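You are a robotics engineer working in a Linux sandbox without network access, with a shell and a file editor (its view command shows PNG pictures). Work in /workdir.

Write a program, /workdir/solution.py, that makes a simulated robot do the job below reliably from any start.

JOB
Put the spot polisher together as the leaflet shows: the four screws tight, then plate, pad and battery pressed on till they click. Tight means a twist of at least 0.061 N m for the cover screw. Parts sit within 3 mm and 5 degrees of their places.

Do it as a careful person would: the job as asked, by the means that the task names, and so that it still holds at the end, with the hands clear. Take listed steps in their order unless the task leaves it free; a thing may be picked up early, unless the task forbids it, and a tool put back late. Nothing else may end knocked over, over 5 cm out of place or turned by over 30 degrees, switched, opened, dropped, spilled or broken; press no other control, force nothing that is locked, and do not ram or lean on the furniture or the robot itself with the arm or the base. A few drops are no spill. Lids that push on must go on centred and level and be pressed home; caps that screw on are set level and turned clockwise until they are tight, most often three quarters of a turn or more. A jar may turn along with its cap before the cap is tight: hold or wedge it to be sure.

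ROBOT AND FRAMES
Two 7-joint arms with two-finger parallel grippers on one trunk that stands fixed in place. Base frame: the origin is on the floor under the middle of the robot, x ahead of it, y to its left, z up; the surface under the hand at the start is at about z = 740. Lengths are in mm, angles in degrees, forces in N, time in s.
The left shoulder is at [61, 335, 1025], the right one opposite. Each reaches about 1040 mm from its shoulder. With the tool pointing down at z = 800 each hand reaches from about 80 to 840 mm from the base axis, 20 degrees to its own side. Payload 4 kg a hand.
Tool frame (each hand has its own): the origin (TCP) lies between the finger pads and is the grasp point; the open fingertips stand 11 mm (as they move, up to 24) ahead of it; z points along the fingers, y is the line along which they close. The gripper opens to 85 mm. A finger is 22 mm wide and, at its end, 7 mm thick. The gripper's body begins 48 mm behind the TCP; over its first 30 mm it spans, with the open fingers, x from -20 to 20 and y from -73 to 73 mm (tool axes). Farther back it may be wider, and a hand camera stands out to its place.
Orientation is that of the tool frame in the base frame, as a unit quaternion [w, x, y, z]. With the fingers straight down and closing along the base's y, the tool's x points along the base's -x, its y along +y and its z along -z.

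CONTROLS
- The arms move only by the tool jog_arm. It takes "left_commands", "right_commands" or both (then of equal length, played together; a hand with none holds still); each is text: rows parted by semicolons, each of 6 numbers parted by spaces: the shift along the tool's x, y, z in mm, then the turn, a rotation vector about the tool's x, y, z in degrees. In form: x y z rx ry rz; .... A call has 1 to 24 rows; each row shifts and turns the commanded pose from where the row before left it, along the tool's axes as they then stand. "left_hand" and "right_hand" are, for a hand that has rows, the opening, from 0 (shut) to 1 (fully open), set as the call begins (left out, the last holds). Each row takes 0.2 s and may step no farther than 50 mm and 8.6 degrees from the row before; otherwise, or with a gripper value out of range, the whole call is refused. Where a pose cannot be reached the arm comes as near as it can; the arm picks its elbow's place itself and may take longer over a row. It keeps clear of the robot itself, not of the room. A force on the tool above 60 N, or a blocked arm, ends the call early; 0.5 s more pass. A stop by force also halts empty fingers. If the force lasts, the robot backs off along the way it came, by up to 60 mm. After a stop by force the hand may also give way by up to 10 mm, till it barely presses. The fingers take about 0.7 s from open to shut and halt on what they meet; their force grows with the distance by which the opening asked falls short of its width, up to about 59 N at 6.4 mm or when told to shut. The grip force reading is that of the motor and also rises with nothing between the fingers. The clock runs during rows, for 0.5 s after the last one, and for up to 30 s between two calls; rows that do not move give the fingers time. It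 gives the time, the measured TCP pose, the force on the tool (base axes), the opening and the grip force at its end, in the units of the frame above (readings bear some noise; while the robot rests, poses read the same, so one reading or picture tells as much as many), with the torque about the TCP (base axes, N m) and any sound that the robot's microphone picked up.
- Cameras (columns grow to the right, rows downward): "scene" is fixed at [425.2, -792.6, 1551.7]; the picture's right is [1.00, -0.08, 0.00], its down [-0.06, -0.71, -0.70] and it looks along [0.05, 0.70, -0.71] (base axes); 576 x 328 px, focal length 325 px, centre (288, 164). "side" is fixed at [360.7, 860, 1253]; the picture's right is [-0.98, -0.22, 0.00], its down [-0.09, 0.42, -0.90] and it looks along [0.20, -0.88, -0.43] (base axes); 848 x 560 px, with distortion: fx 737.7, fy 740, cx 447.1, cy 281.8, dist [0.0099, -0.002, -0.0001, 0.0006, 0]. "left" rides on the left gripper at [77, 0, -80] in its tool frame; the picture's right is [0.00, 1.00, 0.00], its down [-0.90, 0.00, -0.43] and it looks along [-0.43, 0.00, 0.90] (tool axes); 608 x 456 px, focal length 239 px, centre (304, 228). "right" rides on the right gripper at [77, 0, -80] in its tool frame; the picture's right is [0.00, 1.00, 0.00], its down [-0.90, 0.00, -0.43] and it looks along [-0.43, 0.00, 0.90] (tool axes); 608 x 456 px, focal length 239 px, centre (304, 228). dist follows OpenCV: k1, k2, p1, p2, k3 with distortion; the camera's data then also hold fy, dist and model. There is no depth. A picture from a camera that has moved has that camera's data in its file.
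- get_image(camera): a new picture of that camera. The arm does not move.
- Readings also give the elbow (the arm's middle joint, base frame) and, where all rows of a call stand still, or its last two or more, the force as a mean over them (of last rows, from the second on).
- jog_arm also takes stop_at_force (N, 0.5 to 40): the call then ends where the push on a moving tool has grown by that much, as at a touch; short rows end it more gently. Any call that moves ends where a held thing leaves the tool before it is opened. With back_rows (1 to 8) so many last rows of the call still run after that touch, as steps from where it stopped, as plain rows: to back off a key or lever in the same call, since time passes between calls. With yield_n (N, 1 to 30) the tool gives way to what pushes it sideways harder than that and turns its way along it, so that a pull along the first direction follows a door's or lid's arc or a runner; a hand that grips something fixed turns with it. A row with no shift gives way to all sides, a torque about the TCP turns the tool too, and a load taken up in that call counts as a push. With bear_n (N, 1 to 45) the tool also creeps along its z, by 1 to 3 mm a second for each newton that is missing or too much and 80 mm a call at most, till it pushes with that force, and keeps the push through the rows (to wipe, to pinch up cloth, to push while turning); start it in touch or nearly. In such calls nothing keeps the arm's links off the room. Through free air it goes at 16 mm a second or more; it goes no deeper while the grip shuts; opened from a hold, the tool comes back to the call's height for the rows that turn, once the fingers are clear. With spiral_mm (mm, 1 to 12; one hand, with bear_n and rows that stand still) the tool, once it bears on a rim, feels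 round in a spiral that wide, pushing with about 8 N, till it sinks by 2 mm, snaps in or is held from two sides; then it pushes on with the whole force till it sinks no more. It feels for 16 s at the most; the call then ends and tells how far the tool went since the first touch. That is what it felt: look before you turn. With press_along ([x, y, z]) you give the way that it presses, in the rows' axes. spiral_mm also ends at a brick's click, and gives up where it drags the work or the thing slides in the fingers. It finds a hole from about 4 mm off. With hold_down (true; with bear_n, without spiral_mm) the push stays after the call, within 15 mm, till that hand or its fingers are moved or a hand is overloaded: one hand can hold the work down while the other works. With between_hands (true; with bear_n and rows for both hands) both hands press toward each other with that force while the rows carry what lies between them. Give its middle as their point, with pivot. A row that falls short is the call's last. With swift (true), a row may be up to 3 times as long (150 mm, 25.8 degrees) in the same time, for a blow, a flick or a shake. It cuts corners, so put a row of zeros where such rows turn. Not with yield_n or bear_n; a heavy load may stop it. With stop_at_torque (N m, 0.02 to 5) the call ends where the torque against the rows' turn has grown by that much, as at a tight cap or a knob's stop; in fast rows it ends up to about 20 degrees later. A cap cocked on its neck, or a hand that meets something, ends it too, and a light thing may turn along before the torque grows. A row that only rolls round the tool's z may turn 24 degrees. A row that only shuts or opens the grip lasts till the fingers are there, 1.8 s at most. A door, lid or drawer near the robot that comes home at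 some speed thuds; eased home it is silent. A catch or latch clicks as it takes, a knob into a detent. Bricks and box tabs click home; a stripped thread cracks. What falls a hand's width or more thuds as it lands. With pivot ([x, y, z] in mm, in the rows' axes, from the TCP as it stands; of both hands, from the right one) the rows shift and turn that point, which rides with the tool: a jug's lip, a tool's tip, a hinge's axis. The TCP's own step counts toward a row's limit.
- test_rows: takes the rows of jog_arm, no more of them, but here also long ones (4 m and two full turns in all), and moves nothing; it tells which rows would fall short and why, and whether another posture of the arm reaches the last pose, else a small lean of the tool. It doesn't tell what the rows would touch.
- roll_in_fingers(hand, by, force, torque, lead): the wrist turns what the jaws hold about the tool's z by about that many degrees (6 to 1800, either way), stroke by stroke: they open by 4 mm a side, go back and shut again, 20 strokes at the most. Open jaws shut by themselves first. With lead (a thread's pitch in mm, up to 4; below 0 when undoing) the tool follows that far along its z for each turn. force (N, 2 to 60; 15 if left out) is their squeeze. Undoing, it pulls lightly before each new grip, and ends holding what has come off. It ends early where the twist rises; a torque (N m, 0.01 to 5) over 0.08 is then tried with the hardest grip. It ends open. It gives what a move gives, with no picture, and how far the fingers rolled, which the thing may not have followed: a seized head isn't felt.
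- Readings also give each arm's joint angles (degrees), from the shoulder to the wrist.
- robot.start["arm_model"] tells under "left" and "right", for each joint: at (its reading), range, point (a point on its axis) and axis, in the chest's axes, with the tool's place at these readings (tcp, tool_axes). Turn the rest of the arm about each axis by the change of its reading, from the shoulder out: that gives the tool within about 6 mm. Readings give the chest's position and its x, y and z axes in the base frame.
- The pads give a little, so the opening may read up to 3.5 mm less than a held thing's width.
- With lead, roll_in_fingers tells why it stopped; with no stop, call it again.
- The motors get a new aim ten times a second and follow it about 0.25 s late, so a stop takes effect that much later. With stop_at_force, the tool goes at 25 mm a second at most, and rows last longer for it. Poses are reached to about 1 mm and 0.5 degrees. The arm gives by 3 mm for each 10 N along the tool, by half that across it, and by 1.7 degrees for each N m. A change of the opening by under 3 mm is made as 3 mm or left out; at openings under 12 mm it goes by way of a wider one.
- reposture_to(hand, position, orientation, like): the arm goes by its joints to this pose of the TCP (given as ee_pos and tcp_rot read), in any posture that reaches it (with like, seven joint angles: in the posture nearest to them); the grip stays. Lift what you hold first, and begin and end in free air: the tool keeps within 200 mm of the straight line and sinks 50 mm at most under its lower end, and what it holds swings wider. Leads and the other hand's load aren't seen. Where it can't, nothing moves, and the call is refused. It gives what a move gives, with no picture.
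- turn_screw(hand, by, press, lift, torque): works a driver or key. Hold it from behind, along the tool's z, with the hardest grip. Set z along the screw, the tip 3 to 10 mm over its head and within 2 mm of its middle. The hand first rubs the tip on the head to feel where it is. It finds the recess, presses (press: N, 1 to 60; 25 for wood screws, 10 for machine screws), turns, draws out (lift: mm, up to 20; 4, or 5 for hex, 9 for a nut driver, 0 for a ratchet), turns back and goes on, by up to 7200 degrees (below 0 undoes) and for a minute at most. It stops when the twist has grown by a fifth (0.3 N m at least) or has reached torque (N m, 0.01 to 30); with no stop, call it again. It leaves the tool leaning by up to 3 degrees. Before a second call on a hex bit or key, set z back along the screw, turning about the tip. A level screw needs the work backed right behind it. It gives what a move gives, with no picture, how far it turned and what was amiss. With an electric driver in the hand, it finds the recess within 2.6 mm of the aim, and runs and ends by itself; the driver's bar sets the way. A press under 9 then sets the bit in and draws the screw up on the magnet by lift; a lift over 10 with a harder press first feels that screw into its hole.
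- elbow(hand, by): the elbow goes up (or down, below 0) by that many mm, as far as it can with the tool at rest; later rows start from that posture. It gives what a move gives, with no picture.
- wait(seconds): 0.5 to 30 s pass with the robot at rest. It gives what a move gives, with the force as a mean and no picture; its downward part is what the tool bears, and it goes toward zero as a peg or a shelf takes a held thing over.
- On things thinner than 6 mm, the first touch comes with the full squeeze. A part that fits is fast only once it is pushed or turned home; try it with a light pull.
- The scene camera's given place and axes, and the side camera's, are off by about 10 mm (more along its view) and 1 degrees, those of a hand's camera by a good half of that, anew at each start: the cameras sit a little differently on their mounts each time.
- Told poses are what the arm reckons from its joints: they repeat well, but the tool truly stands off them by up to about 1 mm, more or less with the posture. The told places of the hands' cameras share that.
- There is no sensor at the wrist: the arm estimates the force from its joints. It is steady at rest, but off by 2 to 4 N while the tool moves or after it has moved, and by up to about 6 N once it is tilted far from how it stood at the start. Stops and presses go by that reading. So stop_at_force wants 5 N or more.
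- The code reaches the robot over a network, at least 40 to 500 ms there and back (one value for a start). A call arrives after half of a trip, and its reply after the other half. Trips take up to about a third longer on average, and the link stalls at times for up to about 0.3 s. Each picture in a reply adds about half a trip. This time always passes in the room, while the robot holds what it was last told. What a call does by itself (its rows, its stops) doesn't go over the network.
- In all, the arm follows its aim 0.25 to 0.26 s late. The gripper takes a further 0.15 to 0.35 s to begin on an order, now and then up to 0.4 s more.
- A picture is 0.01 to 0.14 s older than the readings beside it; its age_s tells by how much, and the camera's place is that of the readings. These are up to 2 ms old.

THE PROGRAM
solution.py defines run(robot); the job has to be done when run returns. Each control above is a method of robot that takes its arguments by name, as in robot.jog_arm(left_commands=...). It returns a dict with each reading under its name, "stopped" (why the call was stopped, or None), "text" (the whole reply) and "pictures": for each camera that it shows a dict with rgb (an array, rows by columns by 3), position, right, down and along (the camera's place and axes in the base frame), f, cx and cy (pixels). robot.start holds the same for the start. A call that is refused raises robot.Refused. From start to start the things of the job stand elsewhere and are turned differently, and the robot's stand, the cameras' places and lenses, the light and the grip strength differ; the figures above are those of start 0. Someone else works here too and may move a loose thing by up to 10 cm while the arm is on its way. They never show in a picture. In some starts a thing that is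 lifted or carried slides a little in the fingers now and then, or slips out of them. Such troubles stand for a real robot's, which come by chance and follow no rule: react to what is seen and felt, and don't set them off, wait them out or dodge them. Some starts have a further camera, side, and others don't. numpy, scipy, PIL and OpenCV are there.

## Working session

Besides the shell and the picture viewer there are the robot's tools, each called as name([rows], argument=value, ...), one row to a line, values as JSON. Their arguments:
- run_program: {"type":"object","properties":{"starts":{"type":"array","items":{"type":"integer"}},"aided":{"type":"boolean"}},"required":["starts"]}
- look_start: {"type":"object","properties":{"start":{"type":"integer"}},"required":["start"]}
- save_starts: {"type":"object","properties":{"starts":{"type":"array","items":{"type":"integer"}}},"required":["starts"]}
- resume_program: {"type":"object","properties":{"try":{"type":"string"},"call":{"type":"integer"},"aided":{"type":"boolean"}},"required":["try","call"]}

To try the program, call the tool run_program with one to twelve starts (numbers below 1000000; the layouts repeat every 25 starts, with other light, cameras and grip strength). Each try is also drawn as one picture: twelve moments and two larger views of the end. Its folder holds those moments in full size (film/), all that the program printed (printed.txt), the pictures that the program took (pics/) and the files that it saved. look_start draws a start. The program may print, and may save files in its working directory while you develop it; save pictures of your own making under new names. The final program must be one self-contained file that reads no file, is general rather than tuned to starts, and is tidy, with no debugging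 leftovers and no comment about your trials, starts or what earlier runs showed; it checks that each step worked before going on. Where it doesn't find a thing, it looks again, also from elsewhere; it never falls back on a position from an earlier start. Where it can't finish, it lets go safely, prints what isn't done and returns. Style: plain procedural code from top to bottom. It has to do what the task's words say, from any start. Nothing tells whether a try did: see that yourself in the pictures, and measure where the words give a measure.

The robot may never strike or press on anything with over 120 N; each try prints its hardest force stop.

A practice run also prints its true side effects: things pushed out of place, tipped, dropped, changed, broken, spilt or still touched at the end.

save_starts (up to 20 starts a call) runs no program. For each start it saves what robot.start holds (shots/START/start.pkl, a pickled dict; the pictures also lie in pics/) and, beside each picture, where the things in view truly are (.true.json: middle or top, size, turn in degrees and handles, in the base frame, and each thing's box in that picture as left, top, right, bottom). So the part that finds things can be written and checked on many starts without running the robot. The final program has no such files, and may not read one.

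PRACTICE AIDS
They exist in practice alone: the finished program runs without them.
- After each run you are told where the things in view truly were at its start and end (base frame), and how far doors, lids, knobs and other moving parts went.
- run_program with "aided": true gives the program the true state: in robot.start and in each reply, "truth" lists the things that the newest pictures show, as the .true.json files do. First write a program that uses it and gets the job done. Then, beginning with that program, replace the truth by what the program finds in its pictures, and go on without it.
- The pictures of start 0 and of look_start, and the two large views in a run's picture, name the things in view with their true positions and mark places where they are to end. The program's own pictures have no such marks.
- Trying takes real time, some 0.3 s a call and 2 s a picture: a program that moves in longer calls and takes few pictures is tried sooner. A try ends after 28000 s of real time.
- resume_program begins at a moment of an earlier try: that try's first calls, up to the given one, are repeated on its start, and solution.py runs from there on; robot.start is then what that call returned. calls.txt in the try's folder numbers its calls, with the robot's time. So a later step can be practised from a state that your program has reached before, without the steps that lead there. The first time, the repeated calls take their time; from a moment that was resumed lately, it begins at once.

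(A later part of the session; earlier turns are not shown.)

```bash
cd /workdir; ls; wc -l src/*.py
```

```text
dev
pics
runs
shots
solution.py
src
start0
tmp
   88 src/10_head.py
  237 src/15_shapes.py
  103 src/20_arm.py
  337 src/30_sight.py
   98 src/40_survey.py
  164 src/45_ways.py
  142 src/50_plan.py
 1169 total
```

```bash
cd /workdir; cat src/10_head.py src/15_shapes.py
```

```text
"""Assembles the spot polisher. Lengths are in mm, angles in degrees, poses are 4 x 4 matrices."""
import functools
import itertools

import cv2
import numpy as np
from scipy.spatial.transform import Rotation

HANDS = ("left", "right")
SIDE = {"left": 1, "right": -1}
UP = np.array([0.0, 0.0, 1.0])
DOWN = np.diag([-1.0, 1.0, -1.0, 1.0])
S = {}


class Trouble(Exception):
    """A step did not work out, but may be tried again."""


class Lost(Exception):
    """The job cannot go on."""


# ---------------------------------------------------------------- poses

def shift(x=0.0, y=0.0, z=0.0):
    T = np.eye(4)
    T[:3, 3] = x, y, z
    return T


def turn(x=0.0, y=0.0, z=0.0):
    T = np.eye(4)
    T[:3, :3] = cv2.Rodrigues(np.radians([x, y, z], dtype=float))[0]
    return T


def nudge(step):
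    return shift(*step[:3]) @ turn(*step[3:])


def inv(T):
    out = np.eye(4)
    out[:3, :3] = T[:3, :3].T
    out[:3, 3] = -T[:3, :3].T @ T[:3, 3]
    return out


def carry(T, points):
    return np.asarray(points, float) @ T[:3, :3].T + T[:3, 3]


def rotvec(T):
    return Rotation.from_matrix(T[:3, :3]).as_rotvec(degrees=True)


def norm(v):
    return np.sqrt(np.sum(np.square(v), axis=-1))


def unit(v):
    return v / (norm(v)[..., None] + 1e-9)


def wrap(angle, period=360.0):
    return (angle + period / 2) % period - period / 2


def heading(v):
    return np.degrees(np.arctan2(v[1], v[0]))


def angle_between(a, b):
    return np.degrees(np.arccos(np.clip(unit(a) @ unit(b), -1, 1)))


def swing(a, b):
    """The shortest turn that takes direction a to direction b."""
    return turn(*(unit(np.cross(a, b)) * angle_between(a, b)))


def apart(A, B):
    return norm(A[:3, 3] - B[:3, 3]), norm(rotvec(inv(A) @ B))


def tool_pose(place, yaw, lean=0.0):
    """Fingers down, camera on the side that yaw names, fingers leaning toward that side by lean."""
    return shift(*place) @ turn(z=yaw) @ turn(y=-lean) @ turn(z=180) @ DOWN


# ---------------------------------------------------------------- shapes

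PAINTS = {  # log red/green, log blue/green and log brightness against the table, and the spread of the last
    "steel": (0.0, 0.01, -0.3, 0.7), "black": (0.0, 0.0, -1.6, 0.95), "paper": (0.02, -0.04, 0.0, 0.3),
    "red": (0.42, 0.02, -0.5, 0.6), "blue": (-0.06, 0.33, -0.4, 0.6), "yellow": (0.15, -0.65, -0.5, 0.55),
    "brass": (0.16, -0.5, -0.45, 0.55), "orange": (0.53, -0.7, -0.55, 0.45), "purple": (0.25, 0.21, -0.85, 0.7),
    "beige": (0.05, -0.12, -0.2, 0.4), "wood": (0.2, -0.31, -0.4, 0.4)}


def box(paint, low, high, hx, hy, x=0.0, y=0.0, corner=0.5, rough=False, step=2.0):
    """An upright prism. A rough one only stands in for a shape whose edges lie elsewhere."""
    return dict(paint=list(PAINTS).index(paint), low=low, high=high, half=np.array([hx, hy]), middle=np.array([x, y]),
                corner=corner, rough=rough, step=step, hole=False)


def disc(paint, low, high, radius, x=0.0, y=0.0, **options):
    return box(paint, low, high, radius, radius, x, y, radius, **options)


def hole(prism):
    """Cuts the prism out, and all above it; one that begins at height 0 goes right through."""
    return dict(prism, hole=True)


def prism_gap(prism, x, y, z):
    (hx, hy), corner = prism["half"].tolist(), prism["corner"]
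    u = np.abs(x - float(prism["middle"][0])) - (hx - corner)
    v = np.abs(y - float(prism["middle"][1])) - (hy - corner)
    side = np.sqrt(np.maximum(u, 0) ** 2 + np.maximum(v, 0) ** 2) + np.minimum(np.maximum(u, v), 0) - corner
    if prism["hole"] and prism["low"] == 0:
        return side
    lid = prism["low"] - z if prism["hole"] else np.maximum(prism["low"] - z, z - prism["high"])
    return np.sqrt(np.maximum(side, 0) ** 2 + np.maximum(lid, 0) ** 2) + np.minimum(np.maximum(side, lid), 0)


def solid_gap(prisms, points):
    """Signed distance of the points from the solid."""
    x, y, z = np.ascontiguousarray(points.T, dtype=np.float32)
    gaps = np.full(len(points), 1e3, np.float32)
    for prism in prisms:
        own = prism_gap(prism, x, y, z)
        gaps = np.maximum(gaps, -own) if prism["hole"] else np.minimum(gaps, own)
    return gaps


def owner(prisms, points):
    """The last prism on whose surface each point lies, or -1 off the solid's surface."""
    touched = np.array([np.abs(prism_gap(prism, *points.T)) < 0.1 for prism in prisms])
    last = len(prisms) - 1 - np.argmax(touched[::-1], axis=0)
    return np.where(np.abs(solid_gap(prisms, points)) < 0.1, last, -1)


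def extreme(prism, normals):
    """The points of a prism's outline that lie farthest along the normals."""
    return prism["middle"] + np.sign(normals) * (prism["half"] - prism["corner"]) + prism["corner"] * normals


def outline(prism):
    """Evenly spaced points round a prism, and their tangents."""
    angles = np.radians(np.arange(2.5, 363, 5))
    loop = extreme(prism, np.c_[np.cos(angles), np.sin(angles)])
    length = np.r_[0, np.cumsum(norm(np.diff(loop, axis=0)))]
    marks = np.linspace(0, length[-1], max(16, int(length[-1] / prism["step"])), endpoint=False)
    here, ahead, behind = (np.stack([np.interp((marks + lead) % length[-1], length, c) for c in loop.T], axis=1)
                           for lead in (0, 0.3, -0.3))
    return here, unit(ahead - behind)


def lift(points, z):
    return np.c_[points, np.full(len(points), z)]


def levels(low, high, step):
    return np.linspace(low, high, int((high - low) / step) + 2)


def build(prisms, cues=(), turns=24, lies=(0,), **facts):
    """A shape: its prisms, points on its skin and on its creases, and what else is known of it."""
    skin, creases = [], [np.zeros((0, 6))]
    for prism in prisms:
        loop, tangents = outline(prism)
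        grid = np.stack(np.meshgrid(*(levels(m - h, m + h, prism["step"])
                                      for m, h in zip(prism["middle"], prism["half"]))), axis=-1).reshape(-1, 2)
        grid = grid[prism_gap(prism, *grid.T, prism["low"]) < 0.01]
        skin += [lift(loop, z) for z in levels(prism["low"], prism["high"], prism["step"])]
        for z in prism["low"], prism["high"]:
            skin.append(lift(grid, z))
            if not prism["rough"]:
                creases.append(np.c_[lift(loop, z), lift(tangents, 0)])
    skin, creases = np.vstack(skin), np.vstack(creases)
    owners = owner(prisms, skin)
    skin, owners = skin[owners >= 0], owners[owners >= 0]
    paints = np.array([prism["paint"] for prism in prisms] + [-1])
    across = 0.5 * np.cross(creases[:, 3:], UP)
    outer, here, inner = (paints[owner(prisms, creases[:, :3] + k * across)] for k in (1, 0, -1))
    low, high = skin.min(axis=0), skin.max(axis=0)
    return dict(facts, cues=cues, turns=turns, lies=lies, prisms=prisms, skin=skin, owners=owners, paints=paints[owners], middle=(low + high) / 2,
                size=high - low, creases=creases[(here >= 0) & ((outer != inner) | (outer < 0))],
                bounds=box("steel", low[2], high[2], *(high - low)[:2] / 2, *(high + low)[:2] / 2))


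def gap(thing, points, near=12.0):
    """Signed distance of the points from a thing; beyond near it is only a lower bound."""
    local = carry(inv(thing["pose"]), points)
    gaps = solid_gap([thing["shape"]["bounds"]], local)
    close = gaps < near
    if close.any():
        gaps[close] = solid_gap(thing["shape"]["prisms"], local[close])
    return gaps


def hidden(points, eye, things):
    """Which points the things hide from the eye."""
    blocked = np.zeros(len(points), bool)
    for thing in things:
        shape, T = thing["shape"], inv(thing["pose"])
        starts, rays = carry(T, points), carry(T, eye) - carry(T, points)
        ways = unit(rays) + 1e-9
        walls = (shape["middle"] + np.array([-0.5, 0.5])[:, None, None] * shape["size"] - starts) / ways
        enter, leave = np.maximum(walls.min(axis=0).max(axis=1), 1), np.minimum(walls.max(axis=0).min(axis=1), norm(rays) - 45)
        crossing = np.flatnonzero((enter < leave) & ~blocked)
        if len(crossing):
            shares = np.linspace(enter[crossing], leave[crossing], 30).T
            probes = starts[crossing, None] + shares[..., None] * ways[crossing, None]
            blocked[crossing] = (solid_gap(shape["prisms"], probes.reshape(-1, 3)).reshape(-1, 30) < -0.25).any(axis=1)
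    return blocked


def edges(shape, eye):
    """Points and tangents of a shape's creases and of the sides that the eye sees edge-on."""
    found = [shape["creases"]]
    for prism in shape["prisms"]:
        if prism["hole"] or prism["rough"] or prism_gap(prism, eye[0], eye[1], prism["low"]) < 3:
            continue
        for sign in 1, -1:
            place = prism["middle"]
            for _ in range(3):
                place = extreme(prism, sign * unit(np.array([eye[1] - place[1], place[0] - eye[0]])))
            found.append([[*place, z, 0, 0, 1] for z in levels(prism["low"], prism["high"], prism["step"])])
    found = np.vstack(found)
    return found[np.abs(solid_gap(shape["prisms"], found[:, :3])) < 0.1]


def tip_reach(width):
    """How far the fingertips stand ahead of the TCP at an opening."""
    return float(np.sqrt(57.15 ** 2 - (width / 2 - 5.87) ** 2) - 32.84)


@functools.lru_cache(None)
def gripper(width):
    h, tip = width / 2, tip_reach(width)
    prisms = [box("black", -95, -48, 20, 62 + width / 8, rough=True, step=8), disc("black", -128, -78, 39, rough=True, step=9),
              box("black", -120, -79, 13, 16, -40, rough=True, step=8), box("black", -125, -78, 20, 17, 82, rough=True, step=8),
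              box("black", -175, -126, 66, 46, 19, rough=True, step=12), disc("black", -370, -175, 50, rough=True, step=18)]
    for side in 1, -1:
        prisms += [box("black", -50, tip - 37.5, 15, 16, 0, side * (h + 16), rough=True, step=6),
                   box("black", tip - 37.5, tip - 7, 8, 3, 0, side * (h + 10), rough=True, step=3.5),
                   box("black", tip - 37.5, tip, 11, 3.5, 0, side * (h + 3.5), rough=True, step=3.5)]
    return build(prisms)


def fingers(tool, width):
    """The two finger pads as the camera sees them, with their rounded ends."""
    half = width / 2 + 0.25
    pads = [box("black", z, z + 7, 11, 18.75, 0, tip_reach(width) - 18.75, corner=3.4, step=1.5) for z in (half, -half - 7)]
    return dict(shape=build(pads), pose=tool @ turn(x=90))


def bearing(colour, radius, height, band, bore):
    return [disc("steel", 0, height, radius), disc(colour, 0, height, band[1]), disc("steel", 0, height, band[0]),
            hole(disc("steel", 0, height, bore))]


def corners(x, y):
    return [(x, y), (-x, y), (-x, -y), (x, -y)]


def grip(width, low, high, heights, spins=range(0, 360, 15), offset=0.0):
    """Where the fingers may close: on a stretch of the part's height, from the given sides."""
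    return dict(width=width, low=low, high=high, heights=heights, spins=list(spins), offset=offset)


SCREW_PLACES = corners(27, 27)
SHAPES = {
    "body": build(
        [box("black", 0, 4, 50, 162, y=-107, corner=3), box("purple", 4, 64, 30, 44, y=-81, rough=True),
         box("black", 4, 58, 25, 31, y=-155, rough=True), box("steel", 4, 22, 42, 6, y=-108, rough=True),
         box("purple", 8, 56, 31, 35, y=-220, corner=6), hole(box("black", 36, 56, 9.3, 13.3, y=-220)),
         box("steel", 8, 66, 38, 38, corner=6), hole(box("steel", 63, 66, 34.4, 34.4, corner=3)), hole(disc("steel", 49, 63, 24)),
         hole(disc("steel", 42, 49, 9.8)), *(hole(disc("black", 45, 63, 2.6, *at)) for at in SCREW_PLACES)],
        ["purple"], turns=1),
    "key stand": build(
        [box("wood", 0, 11, 48, 85, corner=3), disc("wood", 11, 40, 8, 25, -45), disc("black", 40, 95, 2.2, 25, -45),
         box("red", 95, 110, 7.5, 39.5, 25, -45, corner=4), *(hole(disc("black", 0, 11, 2.7, -25, y)) for y in (-60, -20, 20, 60))],
        ["wood"], turns=1),
    "block": build(
        [box("wood", 0, 22, 36, 85, corner=3), hole(disc("black", 3, 22, 4.3, y=45)), hole(box("wood", 3, 22, 9.6, 13.6, y=-35))],
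        ["wood"], turns=1),
    "leaflet": build([box("paper", 0, 300, 1.5, 210, step=3)], ["paper"], turns=1, lies=[30], printed=True),
    "red bearing": build(
        bearing("red", 9.4, 11.8, (5.5, 8.3), 4.2), ["red"], reversible=True, seat=shift(z=42), grips=[grip(19, 0, 11.5, [8])]),
    "spindle": build(
        [disc("steel", 0, 9, 3.9), disc("steel", 9, 16, 21.4), disc("steel", 16, 79, 4.9)], ["steel"], lies=[0, 30, 105],
        seat=shift(z=45), grips=[grip(10, 17, 78, [45, 65])]),
    "cover": build(
        [box("steel", 0, 6, 33.5, 33.5, corner=3), disc("steel", 6, 8.5, 23.5), disc("steel", 8.5, 21.3, 15.4),
         hole(disc("steel", 15, 21.3, 11.6)), hole(disc("steel", 0, 15, 5.7)), *(hole(disc("steel", 0, 6, 2.7, *at)) for at in SCREW_PLACES)],
        ["steel"], turns=4, seat=shift(z=63), grips=[grip(31, 9, 21, [15]), grip(67, 0, 6, [3], range(0, 360, 90))]),
    "screw": build(
        [disc("black", 0, 18, 2.4, step=1.2), disc("black", 18, 23, 4.1, step=1.2)], ["black"], lies=[84, 84, 0],
        seat=shift(z=56), grips=[grip(8.5, 18, 23, [20.5]), grip(5, 1, 5, [3])]),
    "blue bearing": build(
        bearing("blue", 10.9, 13.8, (6.6, 9.5), 5.2), ["blue"], reversible=True, seat=shift(z=78), grips=[grip(22, 0, 13.5, [10])]),
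    "spacer": build(
        [disc("steel", 0, 9, 8.9), hole(disc("steel", 0, 9, 5.2))], ["steel"], reversible=True,
        seat=shift(z=92), grips=[grip(18, 0, 9, [4.5])]),
    "counterweight": build(
        [disc("brass", 0, 11.8, 19.8), hole(box("brass", 0, 11.8, 16, 24, -8)), disc("brass", 0, 11.8, 10.8), hole(disc("brass", 0, 11.8, 5.4))],
        ["brass"], turns=1, reversible=True, seat=shift(z=101) @ turn(z=-90),
        grips=[grip(31, 0, 11.8, [6], range(-120, -59, 15), 4.5), grip(31, 0, 11.8, [6], range(60, 121, 15), -4.5)]),
    "shroud": build(
        [disc("purple", 0, 42, 27.9), hole(disc("purple", 0, 42, 24))], ["purple"], reversible=True,
        seat=shift(z=69), grips=[grip(56, 0, 42, [28])]),
    "plate": build(
        [disc("black", 0, 13.5, 10), disc("yellow", 13.5, 22.5, 24.7), disc("black", 22.5, 23.7, 23.1), disc("black", 23.7, 31, 2.7)],
        ["yellow"], seat=shift(z=114), click=1, press=(13, 23.7), grips=[grip(50, 13.5, 22.5, [18]), grip(5.6, 24, 31, [28])]),
    "pad": build(
        [disc("steel", 0, 4, 27.7), disc("orange", 4, 21.6, 27.9), hole(disc("black", 0, 21.6, 4.4))],
        ["orange"], seat=shift(z=137), click=2, press=(0, 21.6), soft=35, grips=[grip(56, 0, 21.6, [11])]),
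    "battery": build(
        [box("black", 0, 19.5, 9, 13), box("purple", 19.5, 31.5, 25.3, 33.2, corner=2), box("beige", 31.5, 57.6, 25.3, 33.2, corner=3),
         box("beige", 57.6, 59, 23.5, 31.5, corner=3, rough=True)],
        ["purple", "beige"], turns=2, seat=shift(0, -220, 39), click=12, press=(0, 59),
        grips=[grip(51, 20, 57, [44], (90, 270)), grip(66.5, 20, 57, [44], (0, 180))]),
}
```

```bash
cd /workdir; cat src/20_arm.py src/30_sight.py
```

```text
# ---------------------------------------------------------------- arms

def posture(hand, T):
    """Shoulder-to-wrist distance, forearm roll, wrist bend and hand roll with the elbow up."""
    z = T[:3, 2]
    span = T[:3, 3] - 309.5 * z - S["shoulder"][hand]
    reach = norm(span)
    along = min((reach ** 2 + 420.8 ** 2 - 314.3 ** 2) / (2 * reach), 420.0)
    hinge = unit(np.cross(UP, span))
    elbow = (along * span + np.sqrt(420.8 ** 2 - along ** 2) * np.cross(span, hinge)) / reach
    forearm = unit(span - elbow)
    bend_axis = unit(np.cross(forearm, z))
    roll = heading([bend_axis @ -T[:3, 1], bend_axis @ -T[:3, 0]])
    return reach, angle_between(hinge, bend_axis), angle_between(forearm, z), roll


def strain(hand, T):
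    """How awkward a pose is for an arm; infinite where it is out of reach."""
    reach, forearm_roll, bend, roll = posture(hand, T)
    wrist = T[:3, 3] - 309.5 * T[:3, 2]
    if not (330 < reach < 724 and forearm_roll < 100 and 22 < bend < 111 and wrist[0] > 230):
        return np.inf
    return (roll / 150) ** 4 + (forearm_roll / 100) ** 2 + max(0, reach - 680) / 60


def call(name, **args):
    reply = getattr(S["robot"], name)(**args)
    S["reading"].update({k: v for k, v in reply.items() if k.startswith(HANDS)})
    S["clicked"] |= "snap" in str(reply.get("heard"))
    return reply


def where(hand):
    w, x, y, z = S["reading"][hand + "_tcp_rot"]
    T = shift(*S["offset"][hand] + S["reading"][hand + "_ee_pos"])
    T[:3, :3] = Rotation.from_quat([x, y, z, w]).as_matrix()
    return T


def opening(hand):
    return S["reading"][hand + "_grip_width"]


def jog(hand, poses, width=None, **options):
    """Plays the poses as rows. Gives the last reply; it is marked as stopped if the arm fell short."""
    for first in range(0, len(poses), 24):
        rows = []
        for T in poses[first:first + 24]:
            step = inv(S["aim"][hand]) @ T
            rows.append(" ".join("%.3f" % v for v in (*step[:3, 3], *rotvec(step))))
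            S["aim"][hand] = T
        args = dict(options, **{hand + "_commands": "; ".join(rows)})
        if width is not None and first == 0:
            args[hand + "_hand"] = float(np.clip(width / 85, 0, 1))
        reply = call("jog_arm", **args)
        if reply["stopped"] or "out of reach" in reply["text"]:
            S["aim"][hand] = where(hand)
            return dict(reply, stopped=reply["stopped"] or "out of reach")
    return reply


def stay(hand, width=None, rows=1, **options):
    return jog(hand, [S["aim"][hand]] * rows, width, **options)


def resync(hand, T):
    """In free air, brings the reckoned aim back to the pose at which the tool is found."""
    off, twist = apart(T, S["aim"][hand])
    aim = T.copy() if twist > 0.4 else S["aim"][hand].copy()
    aim[:3, 3] = T[:3, 3] if off > 1 else (T[:3, 3] + S["aim"][hand][:3, 3]) / 2
    S["aim"][hand] = aim


def between(A, B, stride=45.0, extra=0.0):
    """Poses along the straight way from A to B; extra adds whole turns about the vertical."""
    leans = [rotvec(swing(-UP, T[:3, 2])) for T in (A, B)]
    yaws = [heading((turn(*-lean) @ T)[:3, 0]) for lean, T in zip(leans, (A, B))]
    spin = wrap(yaws[1] - yaws[0]) + extra
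    count = int(max(norm(B[:3, 3] - A[:3, 3]) / stride, np.hypot(norm(leans[1] - leans[0]), spin) / 7.5)) + 1
    return [turn(*(leans[0] + t * (leans[1] - leans[0]))) @ turn(z=yaws[0] + t * spin + 180) @ DOWN
            + shift(*(A[:3, 3] + t * (B[:3, 3] - A[:3, 3]))) - np.eye(4)
            for t in np.arange(1, count + 1) / count]


def way(hand, A, B, stride=45.0, roll=None):
    """The way from A to B on which the hand does not roll past its stop."""
    poses = between(A, B, stride)
    rolls = np.unwrap([posture(hand, A)[3] if roll is None else roll] + [posture(hand, T)[3] for T in poses], period=360)
    over = 360 * round((rolls[-1] - posture(hand, B)[3]) / 360)
    return between(A, B, stride, over) if over else poses


def hand_roll(hand):
    return SIDE[hand] * S["reading"][hand + "_joint angles"][6]


def move(hand, targets, stride=45.0, width=None, rests=0, **options):
    """Goes through the targets on straight ways, and rests there for some rows. Gives the reply."""
    stops = [S["aim"][hand], *targets]
    poses = [T for A, B in zip(stops, stops[1:]) for T in between(A, B, stride)]
    return jog(hand, poses + poses[-1:] * rests, width, **options)


# ---------------------------------------------------------------- pictures

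def paint_table():
    """For each paint and each colour of a balanced picture: how well they agree, from 0 to 1."""
    r, g, b = np.log((np.indices((64, 64, 64)).reshape(3, -1) + 0.5) / 40 + 0.04)
    table = []
    for name, (red, blue, bright, spread) in PAINTS.items():
        tint = np.array([red, blue])
        seen = np.c_[r - g, b - g]
        share = np.clip(seen @ tint / (tint @ tint + 1e-6), *((0.35, 3) if name in ("red", "blue") else (0.6, 1.6)))
        slack = 0.022 + 0.11 * share * norm(tint) + 0.01 / np.exp(g)
        table.append(np.exp(-0.5 * ((norm(seen - share[:, None] * tint) / slack) ** 2 + (((r + g + b) / 3 - bright) / spread) ** 4)))
    return np.array(table, np.float32)


AGREEMENT = paint_table()
MOUNT = shift(77, 0, -80) @ turn(y=-25.5) @ turn(z=90)


def told_pose(picture):
    T = shift(*picture["position"])
    T[:3, :3] = Rotation.from_matrix(np.array([picture[k] for k in ("right", "down", "along")]).T).as_matrix()
    return T


def develop(hand, picture, width):
    """A view: the picture, its balanced colours, and the distance to its edges for each of eight directions."""
    light = cv2.GaussianBlur(np.asarray(picture["rgb"], np.float32) ** 2, (0, 0), 0.7)
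    samples = light[:340:4, ::4].reshape(-1, 3)
    light *= 160 ** 2 / np.median(samples[samples[:, 1] > np.percentile(samples[:, 1], 35)], axis=0)
    image = np.sqrt(light)
    code = np.clip(image / 4, 0, 63).astype(np.int32) @ np.array([4096, 64, 1], np.int32)
    dx, dy = cv2.Sobel(image, -1, 1, 0), cv2.Sobel(image, -1, 0, 1)
    grain = float(np.median(np.hypot(dx, dy).max(axis=2)))
    limit = 14 + 1.5 * grain
    lines = cv2.Canny(dx.astype(np.int16), dy.astype(np.int16), limit, 1.8 * limit, L2gradient=True) > 0
    doubled = cv2.GaussianBlur(np.dstack([(dx * dx - dy * dy).sum(axis=2), 2 * (dx * dy).sum(axis=2)]), (0, 0), 0.7)
    normal = np.degrees(np.arctan2(doubled[..., 1], doubled[..., 0])) / 2
    gaps = np.array([cv2.distanceTransform(np.uint8(~(lines & (np.abs(wrap(normal - 22.5 * k, 180)) < 24))), cv2.DIST_L2, 5)
                     for k in range(8)])
    told = shift(*S["offset"][hand] - S["bias"][hand]) @ told_pose(picture)
    tool = told @ inv(MOUNT)
    return dict(hand=hand, width=width, pose=told, tool=tool, f=picture["f"], centre=np.array([picture["cx"], picture["cy"]]) - 0.5,
                imprints={}, light=light, code=code, lines=lines, gaps=np.uint8(np.minimum(gaps * 8, 255)), limit=limit / 8,
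                gripper=dict(shape=gripper(round(width)), pose=tool))


def camera(view):
    return view["pose"] @ S["lens"][view["hand"]]["pose"]


def pixels(view, local):
    return view["centre"] + view["f"] * local[..., :2] / np.maximum(local[..., 2:], 5.0)


def project(view, points):
    return pixels(view, carry(inv(camera(view)), points))


def in_frame(view, uv, margin=3):
    return ((uv > margin) & (uv < np.array(view["code"].shape[::-1]) - 1 - margin)).all(axis=-1)


def imprint(view, thing):
    """A thing's depth and its edges in a view, at half the picture's size."""
    key = id(thing["shape"]), thing["pose"].tobytes(), camera(view).tobytes()
    if key not in view["imprints"]:
        shape, T = thing["shape"], inv(camera(view)) @ thing["pose"]
        view["imprints"][key] = []
        busy = np.array([prism["rough"] or "printed" in shape for prism in shape["prisms"]])[shape["owners"]]
        for points in shape["skin"], np.r_[shape["skin"][busy], edges(shape, inv(T)[:3, 3])[:, :3]]:
            local = carry(T, points)
            uv = pixels(view, local)
            shown = in_frame(view, uv, 0) & (local[:, 2] > 30)
            view["imprints"][key].append((tuple(np.int16(uv[shown, ::-1] / 2 + 0.25).T), np.float32(local[shown, 2])))
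    return view["imprints"][key]


def backdrop(view, things):
    """Notes in the view how deep the known things lie at each pixel, and which edges they account for."""
    rows, columns = view["code"].shape
    depth, fresh = np.full((rows // 2, columns // 2), 1e4, np.float32), np.ones((rows // 2, columns // 2), np.float32)
    for thing in things:
        skin, lines = imprint(view, thing)
        np.minimum.at(depth, *skin)
        fresh[lines[0]] = 0.3
    view["depth"], view["fresh"] = (cv2.resize(cv2.erode(image, np.ones((3, 3))), (columns, rows), interpolation=cv2.INTER_NEAREST)
                                    for image in (depth, fresh))
    shape = view["gripper"]["shape"]
    local = carry(inv(camera(view)) @ view["tool"], shape["skin"])
    for k in range(len(shape["prisms"])):
        own = local[(shape["owners"] == k) & (local[:, 2] > 35)]
        if len(own) > 2:
            hull = cv2.convexHull(np.int32(np.round(pixels(view, own))))
            cv2.fillConvexPoly(view["depth"], hull, 0.0)
            cv2.polylines(view["depth"], [hull], True, 0.0, 7)


# ---------------------------------------------------------------- fitting shapes to edges

def seen_edges(view, thing, others):
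    """The edge points and tangents of a thing, in its own frame, that the view can show."""
    eye = camera(view)[:3, 3]
    found = edges(thing["shape"], carry(inv(thing["pose"]), eye))
    found = found[in_frame(view, project(view, carry(thing["pose"], found[:, :3])))]
    found = found[::len(found) // 700 + 1]
    if len(found):
        found = found[~hidden(carry(thing["pose"], found[:, :3]), eye, [thing, view["gripper"], *others])]
    return found


def trace(view, thing, found, reach):
    """For each edge point: how far off the picture's edge lies, how clear it is, and how a shift moves the point."""
    eye = camera(view)
    local = carry(inv(eye) @ thing["pose"], found[:, :3])
    uv = pixels(view, local)
    along = unit(pixels(view, carry(inv(eye) @ thing["pose"], found[:, :3] + 0.1 * found[:, 3:])) - uv)
    across = np.c_[-along[:, 1], along[:, 0]]
    steps = np.arange(-reach - 1.0, reach + 1.01, 0.25)
    spots = np.float32(uv[:, None] + steps[:, None] * across[:, None])
    profile = sum(cv2.remap(view["light"], spots + np.float32(k * along[:, None]), None, cv2.INTER_LINEAR,
                            borderMode=cv2.BORDER_REPLICATE) for k in (-0.8, 0, 0.8)) / 3
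    slope, contrast = (norm(p[:, 4:] - p[:, :-4]) / np.sqrt(3) for p in (profile, np.sqrt(profile)))
    steps = steps[2:-2]
    peaks = np.pad((slope[:, 1:-1] >= slope[:, :-2]) & (slope[:, 1:-1] >= slope[:, 2:]), ((0, 0), (1, 1)))
    clear = peaks * contrast / (contrast + 2 * view["limit"])
    best = np.argmax(clear * np.exp(-0.5 * (steps / reach) ** 2), axis=1)
    weights = (slope / 1000) ** 4 * np.exp(-0.5 * ((steps - steps[best][:, None]) / 0.6) ** 2)
    offsets = weights @ steps / (weights.sum(axis=1) + 1e-20)
    pull = np.c_[across, -(across * local[:, :2]).sum(axis=1) / local[:, 2]] * view["f"] / local[:, 2:]
    return offsets, clear[np.arange(len(best)), best], pull @ eye[:3, :3].T


def middle(thing):
    return carry(thing["pose"], thing["shape"]["middle"])


def pivot(frame):
    """The axes in which a frame's spread is given: a held thing's grip, else base axes for things."""
    if "grip" in frame:
        return frame["grip"]
    return shift(*middle(frame)) if "shape" in frame else frame["pose"]


def adjust(sights, loose, others=(), reaches=(5, 3, 3, 2, 1.5, 1.5)):
    """Moves the loose frames, each within its spread, till the things lie on the edges in their views.

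    sights holds (view, thing) pairs; loose holds (frame, spread) pairs, a frame being a thing, a view or a lens.
    """
    slots = {id(frame): slice(6 * k, 6 * k + 6) for k, (frame, _) in enumerate(loose)}
    spreads = np.concatenate([spread for _, spread in loose]) + 1e-4
    moved = np.zeros(len(spreads))
    for stage, reach in enumerate(reaches):
        if stage % 3 == 0:
            traced = [(view, thing, seen_edges(view, thing, [t for t in others if t is not thing])) for view, thing in sights]
        rows, offsets, weights = [], [], []
        for view, thing, found in traced:
            if len(found) < 6:
                continue
            off, clear, pull = trace(view, thing, found, reach)
            points, row = carry(thing["pose"], found[:, :3]), np.zeros((len(found), len(spreads)))
            for frame, T, sign in (thing, pivot(thing), 1), (S["lens"][view["hand"]], camera(view), -1), (view, pivot(view), -1):
                if id(frame) in slots:
                    lever = np.radians(np.cross(points - T[:3, 3], pull))
                    row[:, slots[id(frame)]] = sign * np.c_[pull @ T[:3, :3], lever @ T[:3, :3]]
            rows.append(row)
            offsets.append(off)
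            weights.append(clear ** 2 * min(1.0, 100 / len(found)))
        if not rows:
            return
        rows, offsets, weights = np.vstack(rows), np.concatenate(offsets), np.concatenate(weights)
        step = np.zeros(len(spreads))
        for _ in range(4):
            trust = weights / (1 + ((offsets - rows @ step) / (0.35 * reach)) ** 2) * min(1.0, 2 / reach) ** 2
            step = np.linalg.solve((rows.T * trust) @ rows + np.diag(spreads ** -2),
                                   (rows.T * trust) @ offsets - moved / spreads ** 2)
        moved += step
        for frame, _ in loose:
            frame["pose"] = pivot(frame) @ nudge(step[slots[id(frame)]]) @ inv(pivot(frame)) @ frame["pose"]


# ---------------------------------------------------------------- searching for shapes

HEIGHTS = np.linspace(0.994, -0.994, 170)
DIRECTIONS = np.c_[np.cos(2.39996 * np.arange(170)), np.sin(2.39996 * np.arange(170)), HEIGHTS / np.sqrt(1 - HEIGHTS ** 2)]
DIRECTIONS = np.float32(unit(DIRECTIONS))
MARKS = 36
FLOOR = np.array([200.0, -700.0])


def some(rows, count, weights=None):
    return rows[S["rng"].choice(len(rows), count, len(rows) < count or weights is not None,
                                None if weights is None else weights / weights.sum())]


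def evenly(rows, weights):
    return rows[np.searchsorted(np.cumsum(weights), (np.arange(MARKS) + 0.5) / MARKS * weights.sum())]


def sketch(shape, direction):
    """As seen from a direction: some edge points, their neighbours along the edge, some skin points and their paints."""
    eye, thing = shape["middle"] + direction * (200 + shape["size"].max()), [dict(shape=shape, pose=np.eye(4))]
    lines = some(edges(shape, eye), 8 * MARKS)
    lines = lines[~hidden(lines[:, :3], eye, thing)]
    flat, ways = np.cross(lines[:, :3], direction), unit(np.cross(lines[:, 3:], direction))
    crowd = (norm(flat[:, None] - flat) < 1 + shape["size"].max() / 40).sum(axis=1) * np.sqrt(((ways @ ways.T) ** 8).sum(axis=1) + 1)
    lines = evenly(lines, 1 / crowd)
    spots = some(np.arange(len(shape["skin"])), 8 * MARKS)
    facing = np.maximum(solid_gap(shape["prisms"], shape["skin"][spots] + 0.5 * direction), 0)
    spots = evenly(spots, facing ** 2 * ~hidden(shape["skin"][spots], eye, thing) + 1e-9)
    return np.r_[lines[:, :3], shape["skin"][spots], lines[:, :3] + 0.5 * lines[:, 3:]], shape["paints"][spots]


def glance(views, shape, poses, slack):
    """How well each pose of a shape agrees with the views in edges and in colour; slack is in mm."""
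    if "sketches" not in shape:
        shape["sketches"] = np.full((len(DIRECTIONS), 3 * MARKS, 3), np.nan, np.float32), np.zeros((len(DIRECTIONS), MARKS), int)
    points, paints = shape["sketches"]
    sums, counts = np.zeros((len(poses), 2)), np.zeros((len(poses), 2))
    for view in views:
        T = np.float32(inv(camera(view)) @ poses)
        middle = T[:, :3, :3] @ np.float32(shape["middle"]) + T[:, :3, 3]
        shown = np.flatnonzero(in_frame(view, pixels(view, middle), -shape["size"].max() / 2) & (middle[:, 2] > 30))
        T, scale = T[shown], view["f"] / middle[shown, 2:]
        picks = np.argmax(-(middle[shown, None] @ T[:, :3, :3])[:, 0] @ DIRECTIONS.T, axis=1)
        for k in np.unique(picks[np.isnan(points[picks, 0, 0])]):
            points[k], paints[k] = sketch(shape, DIRECTIONS[k])
        local = points[picks] @ T[:, :3, :3].transpose(0, 2, 1) + T[:, None, :3, 3]
        uv = pixels(view, local)
        along, uv = uv[:, 2 * MARKS:] - uv[:, :MARKS], uv[:, :2 * MARKS]
        inside = in_frame(view, uv)
        at = np.where(inside, np.int32(uv[..., 1] + 0.5) * view["code"].shape[1] + np.int32(uv[..., 0] + 0.5), 0)
        seen = (inside & (view["depth"].ravel()[at] > local[:, :2 * MARKS, 2] - 9)) * np.minimum(scale, 2) / MARKS
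        slant = np.int32(np.arctan2(along[..., 1], along[..., 0]) * (8 / np.pi) + 12.5) % 8
        misses = view["gaps"].reshape(8, -1)[slant, at[:, :MARKS]] / (8.8 + 8 * slack * scale)
        if shape.get("printed"):
            colours = view["gaps"].reshape(8, -1)[:, at[:, MARKS:]].min(axis=0) < 50
        else:
            colours = AGREEMENT[paints[picks], view["code"].ravel()[at[:, MARKS:]]]
            seen[:, MARKS:] *= np.where(paints[picks] > 1, 6, 1)
        marks = np.c_[view["fresh"].ravel()[at[:, :MARKS]] / (1 + misses ** 4), colours]
        sums[shown] += (marks * seen).reshape(-1, 2, MARKS).sum(axis=2)
        counts[shown] += seen.reshape(-1, 2, MARKS).sum(axis=2)
    lines, colours = (sums / (counts + 0.1)).T
    return lines * (0.25 + 0.75 * np.minimum(colours / 0.55, 1))


def merit(views, shape, pose):
    """The agreement of one pose, marked down where poses beside it agree as well."""
    aside = [shift(*(0.45 * shape["size"].max() * turn(z=angle)[:3, 0])) @ pose for angle in heading(pose[:3, 2]) + np.arange(0, 360, 45)]
    own, *others = glance(views, shape, np.array([pose, *aside]), 0.7)
    return min(own, 2.5 * (own - max(others)))


def cells(points):
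    return tuple(np.moveaxis(np.int32(np.clip((points[..., :2] - FLOOR) / 2, 0, (499, 699))), -1, 0))


def relief(things):
    """The height of the table and the things on it, in cells of 2 mm."""
    ground = np.full((500, 700), S["table"], np.float32)
    for thing in things:
        points = carry(thing["pose"], thing["shape"]["skin"])
        np.maximum.at(ground, cells(points), np.float32(points[:, 2]))
    return cv2.morphologyEx(ground, cv2.MORPH_CLOSE, np.ones((3, 3)))


def rest(shape, poses, ground):
    """Lets each pose down, or raises it, till the shape rests on the ground."""
    if "feet" not in shape:
        shape["feet"] = np.unique(shape["skin"][np.argmax(shape["skin"] @ DIRECTIONS.T, axis=0)], axis=0)
    feet = shape["feet"] @ poses[:, :3, :3].transpose(0, 2, 1) + poses[:, None, :3, 3]
    poses[:, 2, 3] += (ground[cells(feet)] - feet[..., 2]).max(axis=1)
    return poses


def guesses(views, shape, count, tumbled, region):
    """Poses that put a point of the shape on a pixel of its colour, with the middle inside the region."""
    found = []
    for cue in shape["cues"]:
        paint, rays = list(PAINTS).index(cue), []
        for view in views:
            weights = AGREEMENT[paint, view["code"]] ** 2 * (view["depth"] > 0) * np.where(view["depth"] < 1e4, 0.3, 1)
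            weights *= view["fresh"] ** 3
            if not any(PAINTS[cue][:2]) or cue == "paper":
                weights *= view["gaps"].min(axis=0) < 14
            v, u = np.nonzero(weights > 0.02)
            T = camera(view)
            ways = lift((np.c_[u, v] - view["centre"]) / view["f"], 1) @ T[:3, :3].T
            depth = np.minimum(view["depth"][v, u], (T[2, 3] - S["table"]) / np.maximum(-ways[:, 2], 0.05))
            spots = T[:3, 3] + ways * depth[:, None]
            inside = (np.abs(spots[:, :2] - region[0]) < region[1] + shape["size"].max()).all(axis=1)
            rays.append(np.c_[spots, ways / np.minimum(ways[:, 2:], -0.05), weights[v, u]][inside])
        rays = np.vstack(rays)
        if len(rays):
            rays = some(rays, count // len(shape["cues"]), rays[:, 6])
            attitudes = Rotation.random(len(rays), S["rng"]) if tumbled else Rotation.from_euler(
                "yz", np.c_[S["rng"].choice(shape["lies"], len(rays)), S["rng"].uniform(0, 360, len(rays))], degrees=True)
            poses = np.tile(np.eye(4), (len(rays), 1, 1))
            poses[:, :3, :3] = attitudes.as_matrix()
            anchors = attitudes.apply(some(shape["skin"][shape["paints"] == paint], len(rays)))
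            above = rest(shape, poses, np.zeros((500, 700)))[:, 2, 3] + anchors[:, 2]
            poses[:, :3, 3] = rays[:, :3] + rays[:, 3:6] * above[:, None] - anchors
            found.append(poses[(np.abs(poses[:, :2, :3] @ shape["middle"] + poses[:, :2, 3] - region[0]) < region[1]).all(axis=1)])
    return np.vstack(found) if found else np.zeros((0, 4, 4))


def shake(shape, poses, reach, tumbled):
    """The poses, each moved about by some reach."""
    sizes = reach * S["rng"].uniform(0.2, 1, (len(poses), 1))
    spins = S["rng"].normal(size=(len(poses), 3)) * sizes / (0.35 * shape["size"].max()) * (tumbled, tumbled, 1)
    out = poses.copy()
    out[:, :3, :3] = Rotation.from_rotvec(spins).as_matrix() @ poses[:, :3, :3]
    out[:, :3, 3] += (poses - out)[:, :3, :3] @ shape["middle"] + S["rng"].normal(size=(len(poses), 3)) * sizes
    return out


def search(views, shape, others, tumbled, region):
    """The few poses of a shape, resting on the table or on the other things, that agree best with the views."""
    ground = cv2.erode(relief(others), np.ones((3, 3)))
    for view in views:
        backdrop(view, others)
    poses = guesses(views, shape, 12000 if tumbled else 3000, tumbled, region)
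    if not len(poses):
        return []
    first = 2 + shape["size"].max() / 22
    for slack, keep in np.geomspace((first, 200 if tumbled else 70), (0.8, 14), 12 if tumbled else 7):
        poses = rest(shape, poses, ground)
        poses = poses[np.argsort(-glance(views, shape, poses, slack))]
        places = (poses[:, :2, :3] @ shape["middle"] + poses[:, :2, 3]) / (3 * first)
        kinds = np.c_[places, 1.5 * poses[:, :3, 2], poses[:, :2, 0] * (shape["turns"] < 5)]
        best = poses[np.sort(np.unique(np.round(kinds), axis=0, return_index=True)[1])[:int(keep)]]
        poses = np.vstack([best, shake(shape, np.repeat(best, 12, axis=0), slack, tumbled),
                           shake(shape, np.repeat(best[:8], 25, axis=0), slack, tumbled)])
    return sorted(best, key=lambda pose: -merit(views, shape, pose))[:3]
```

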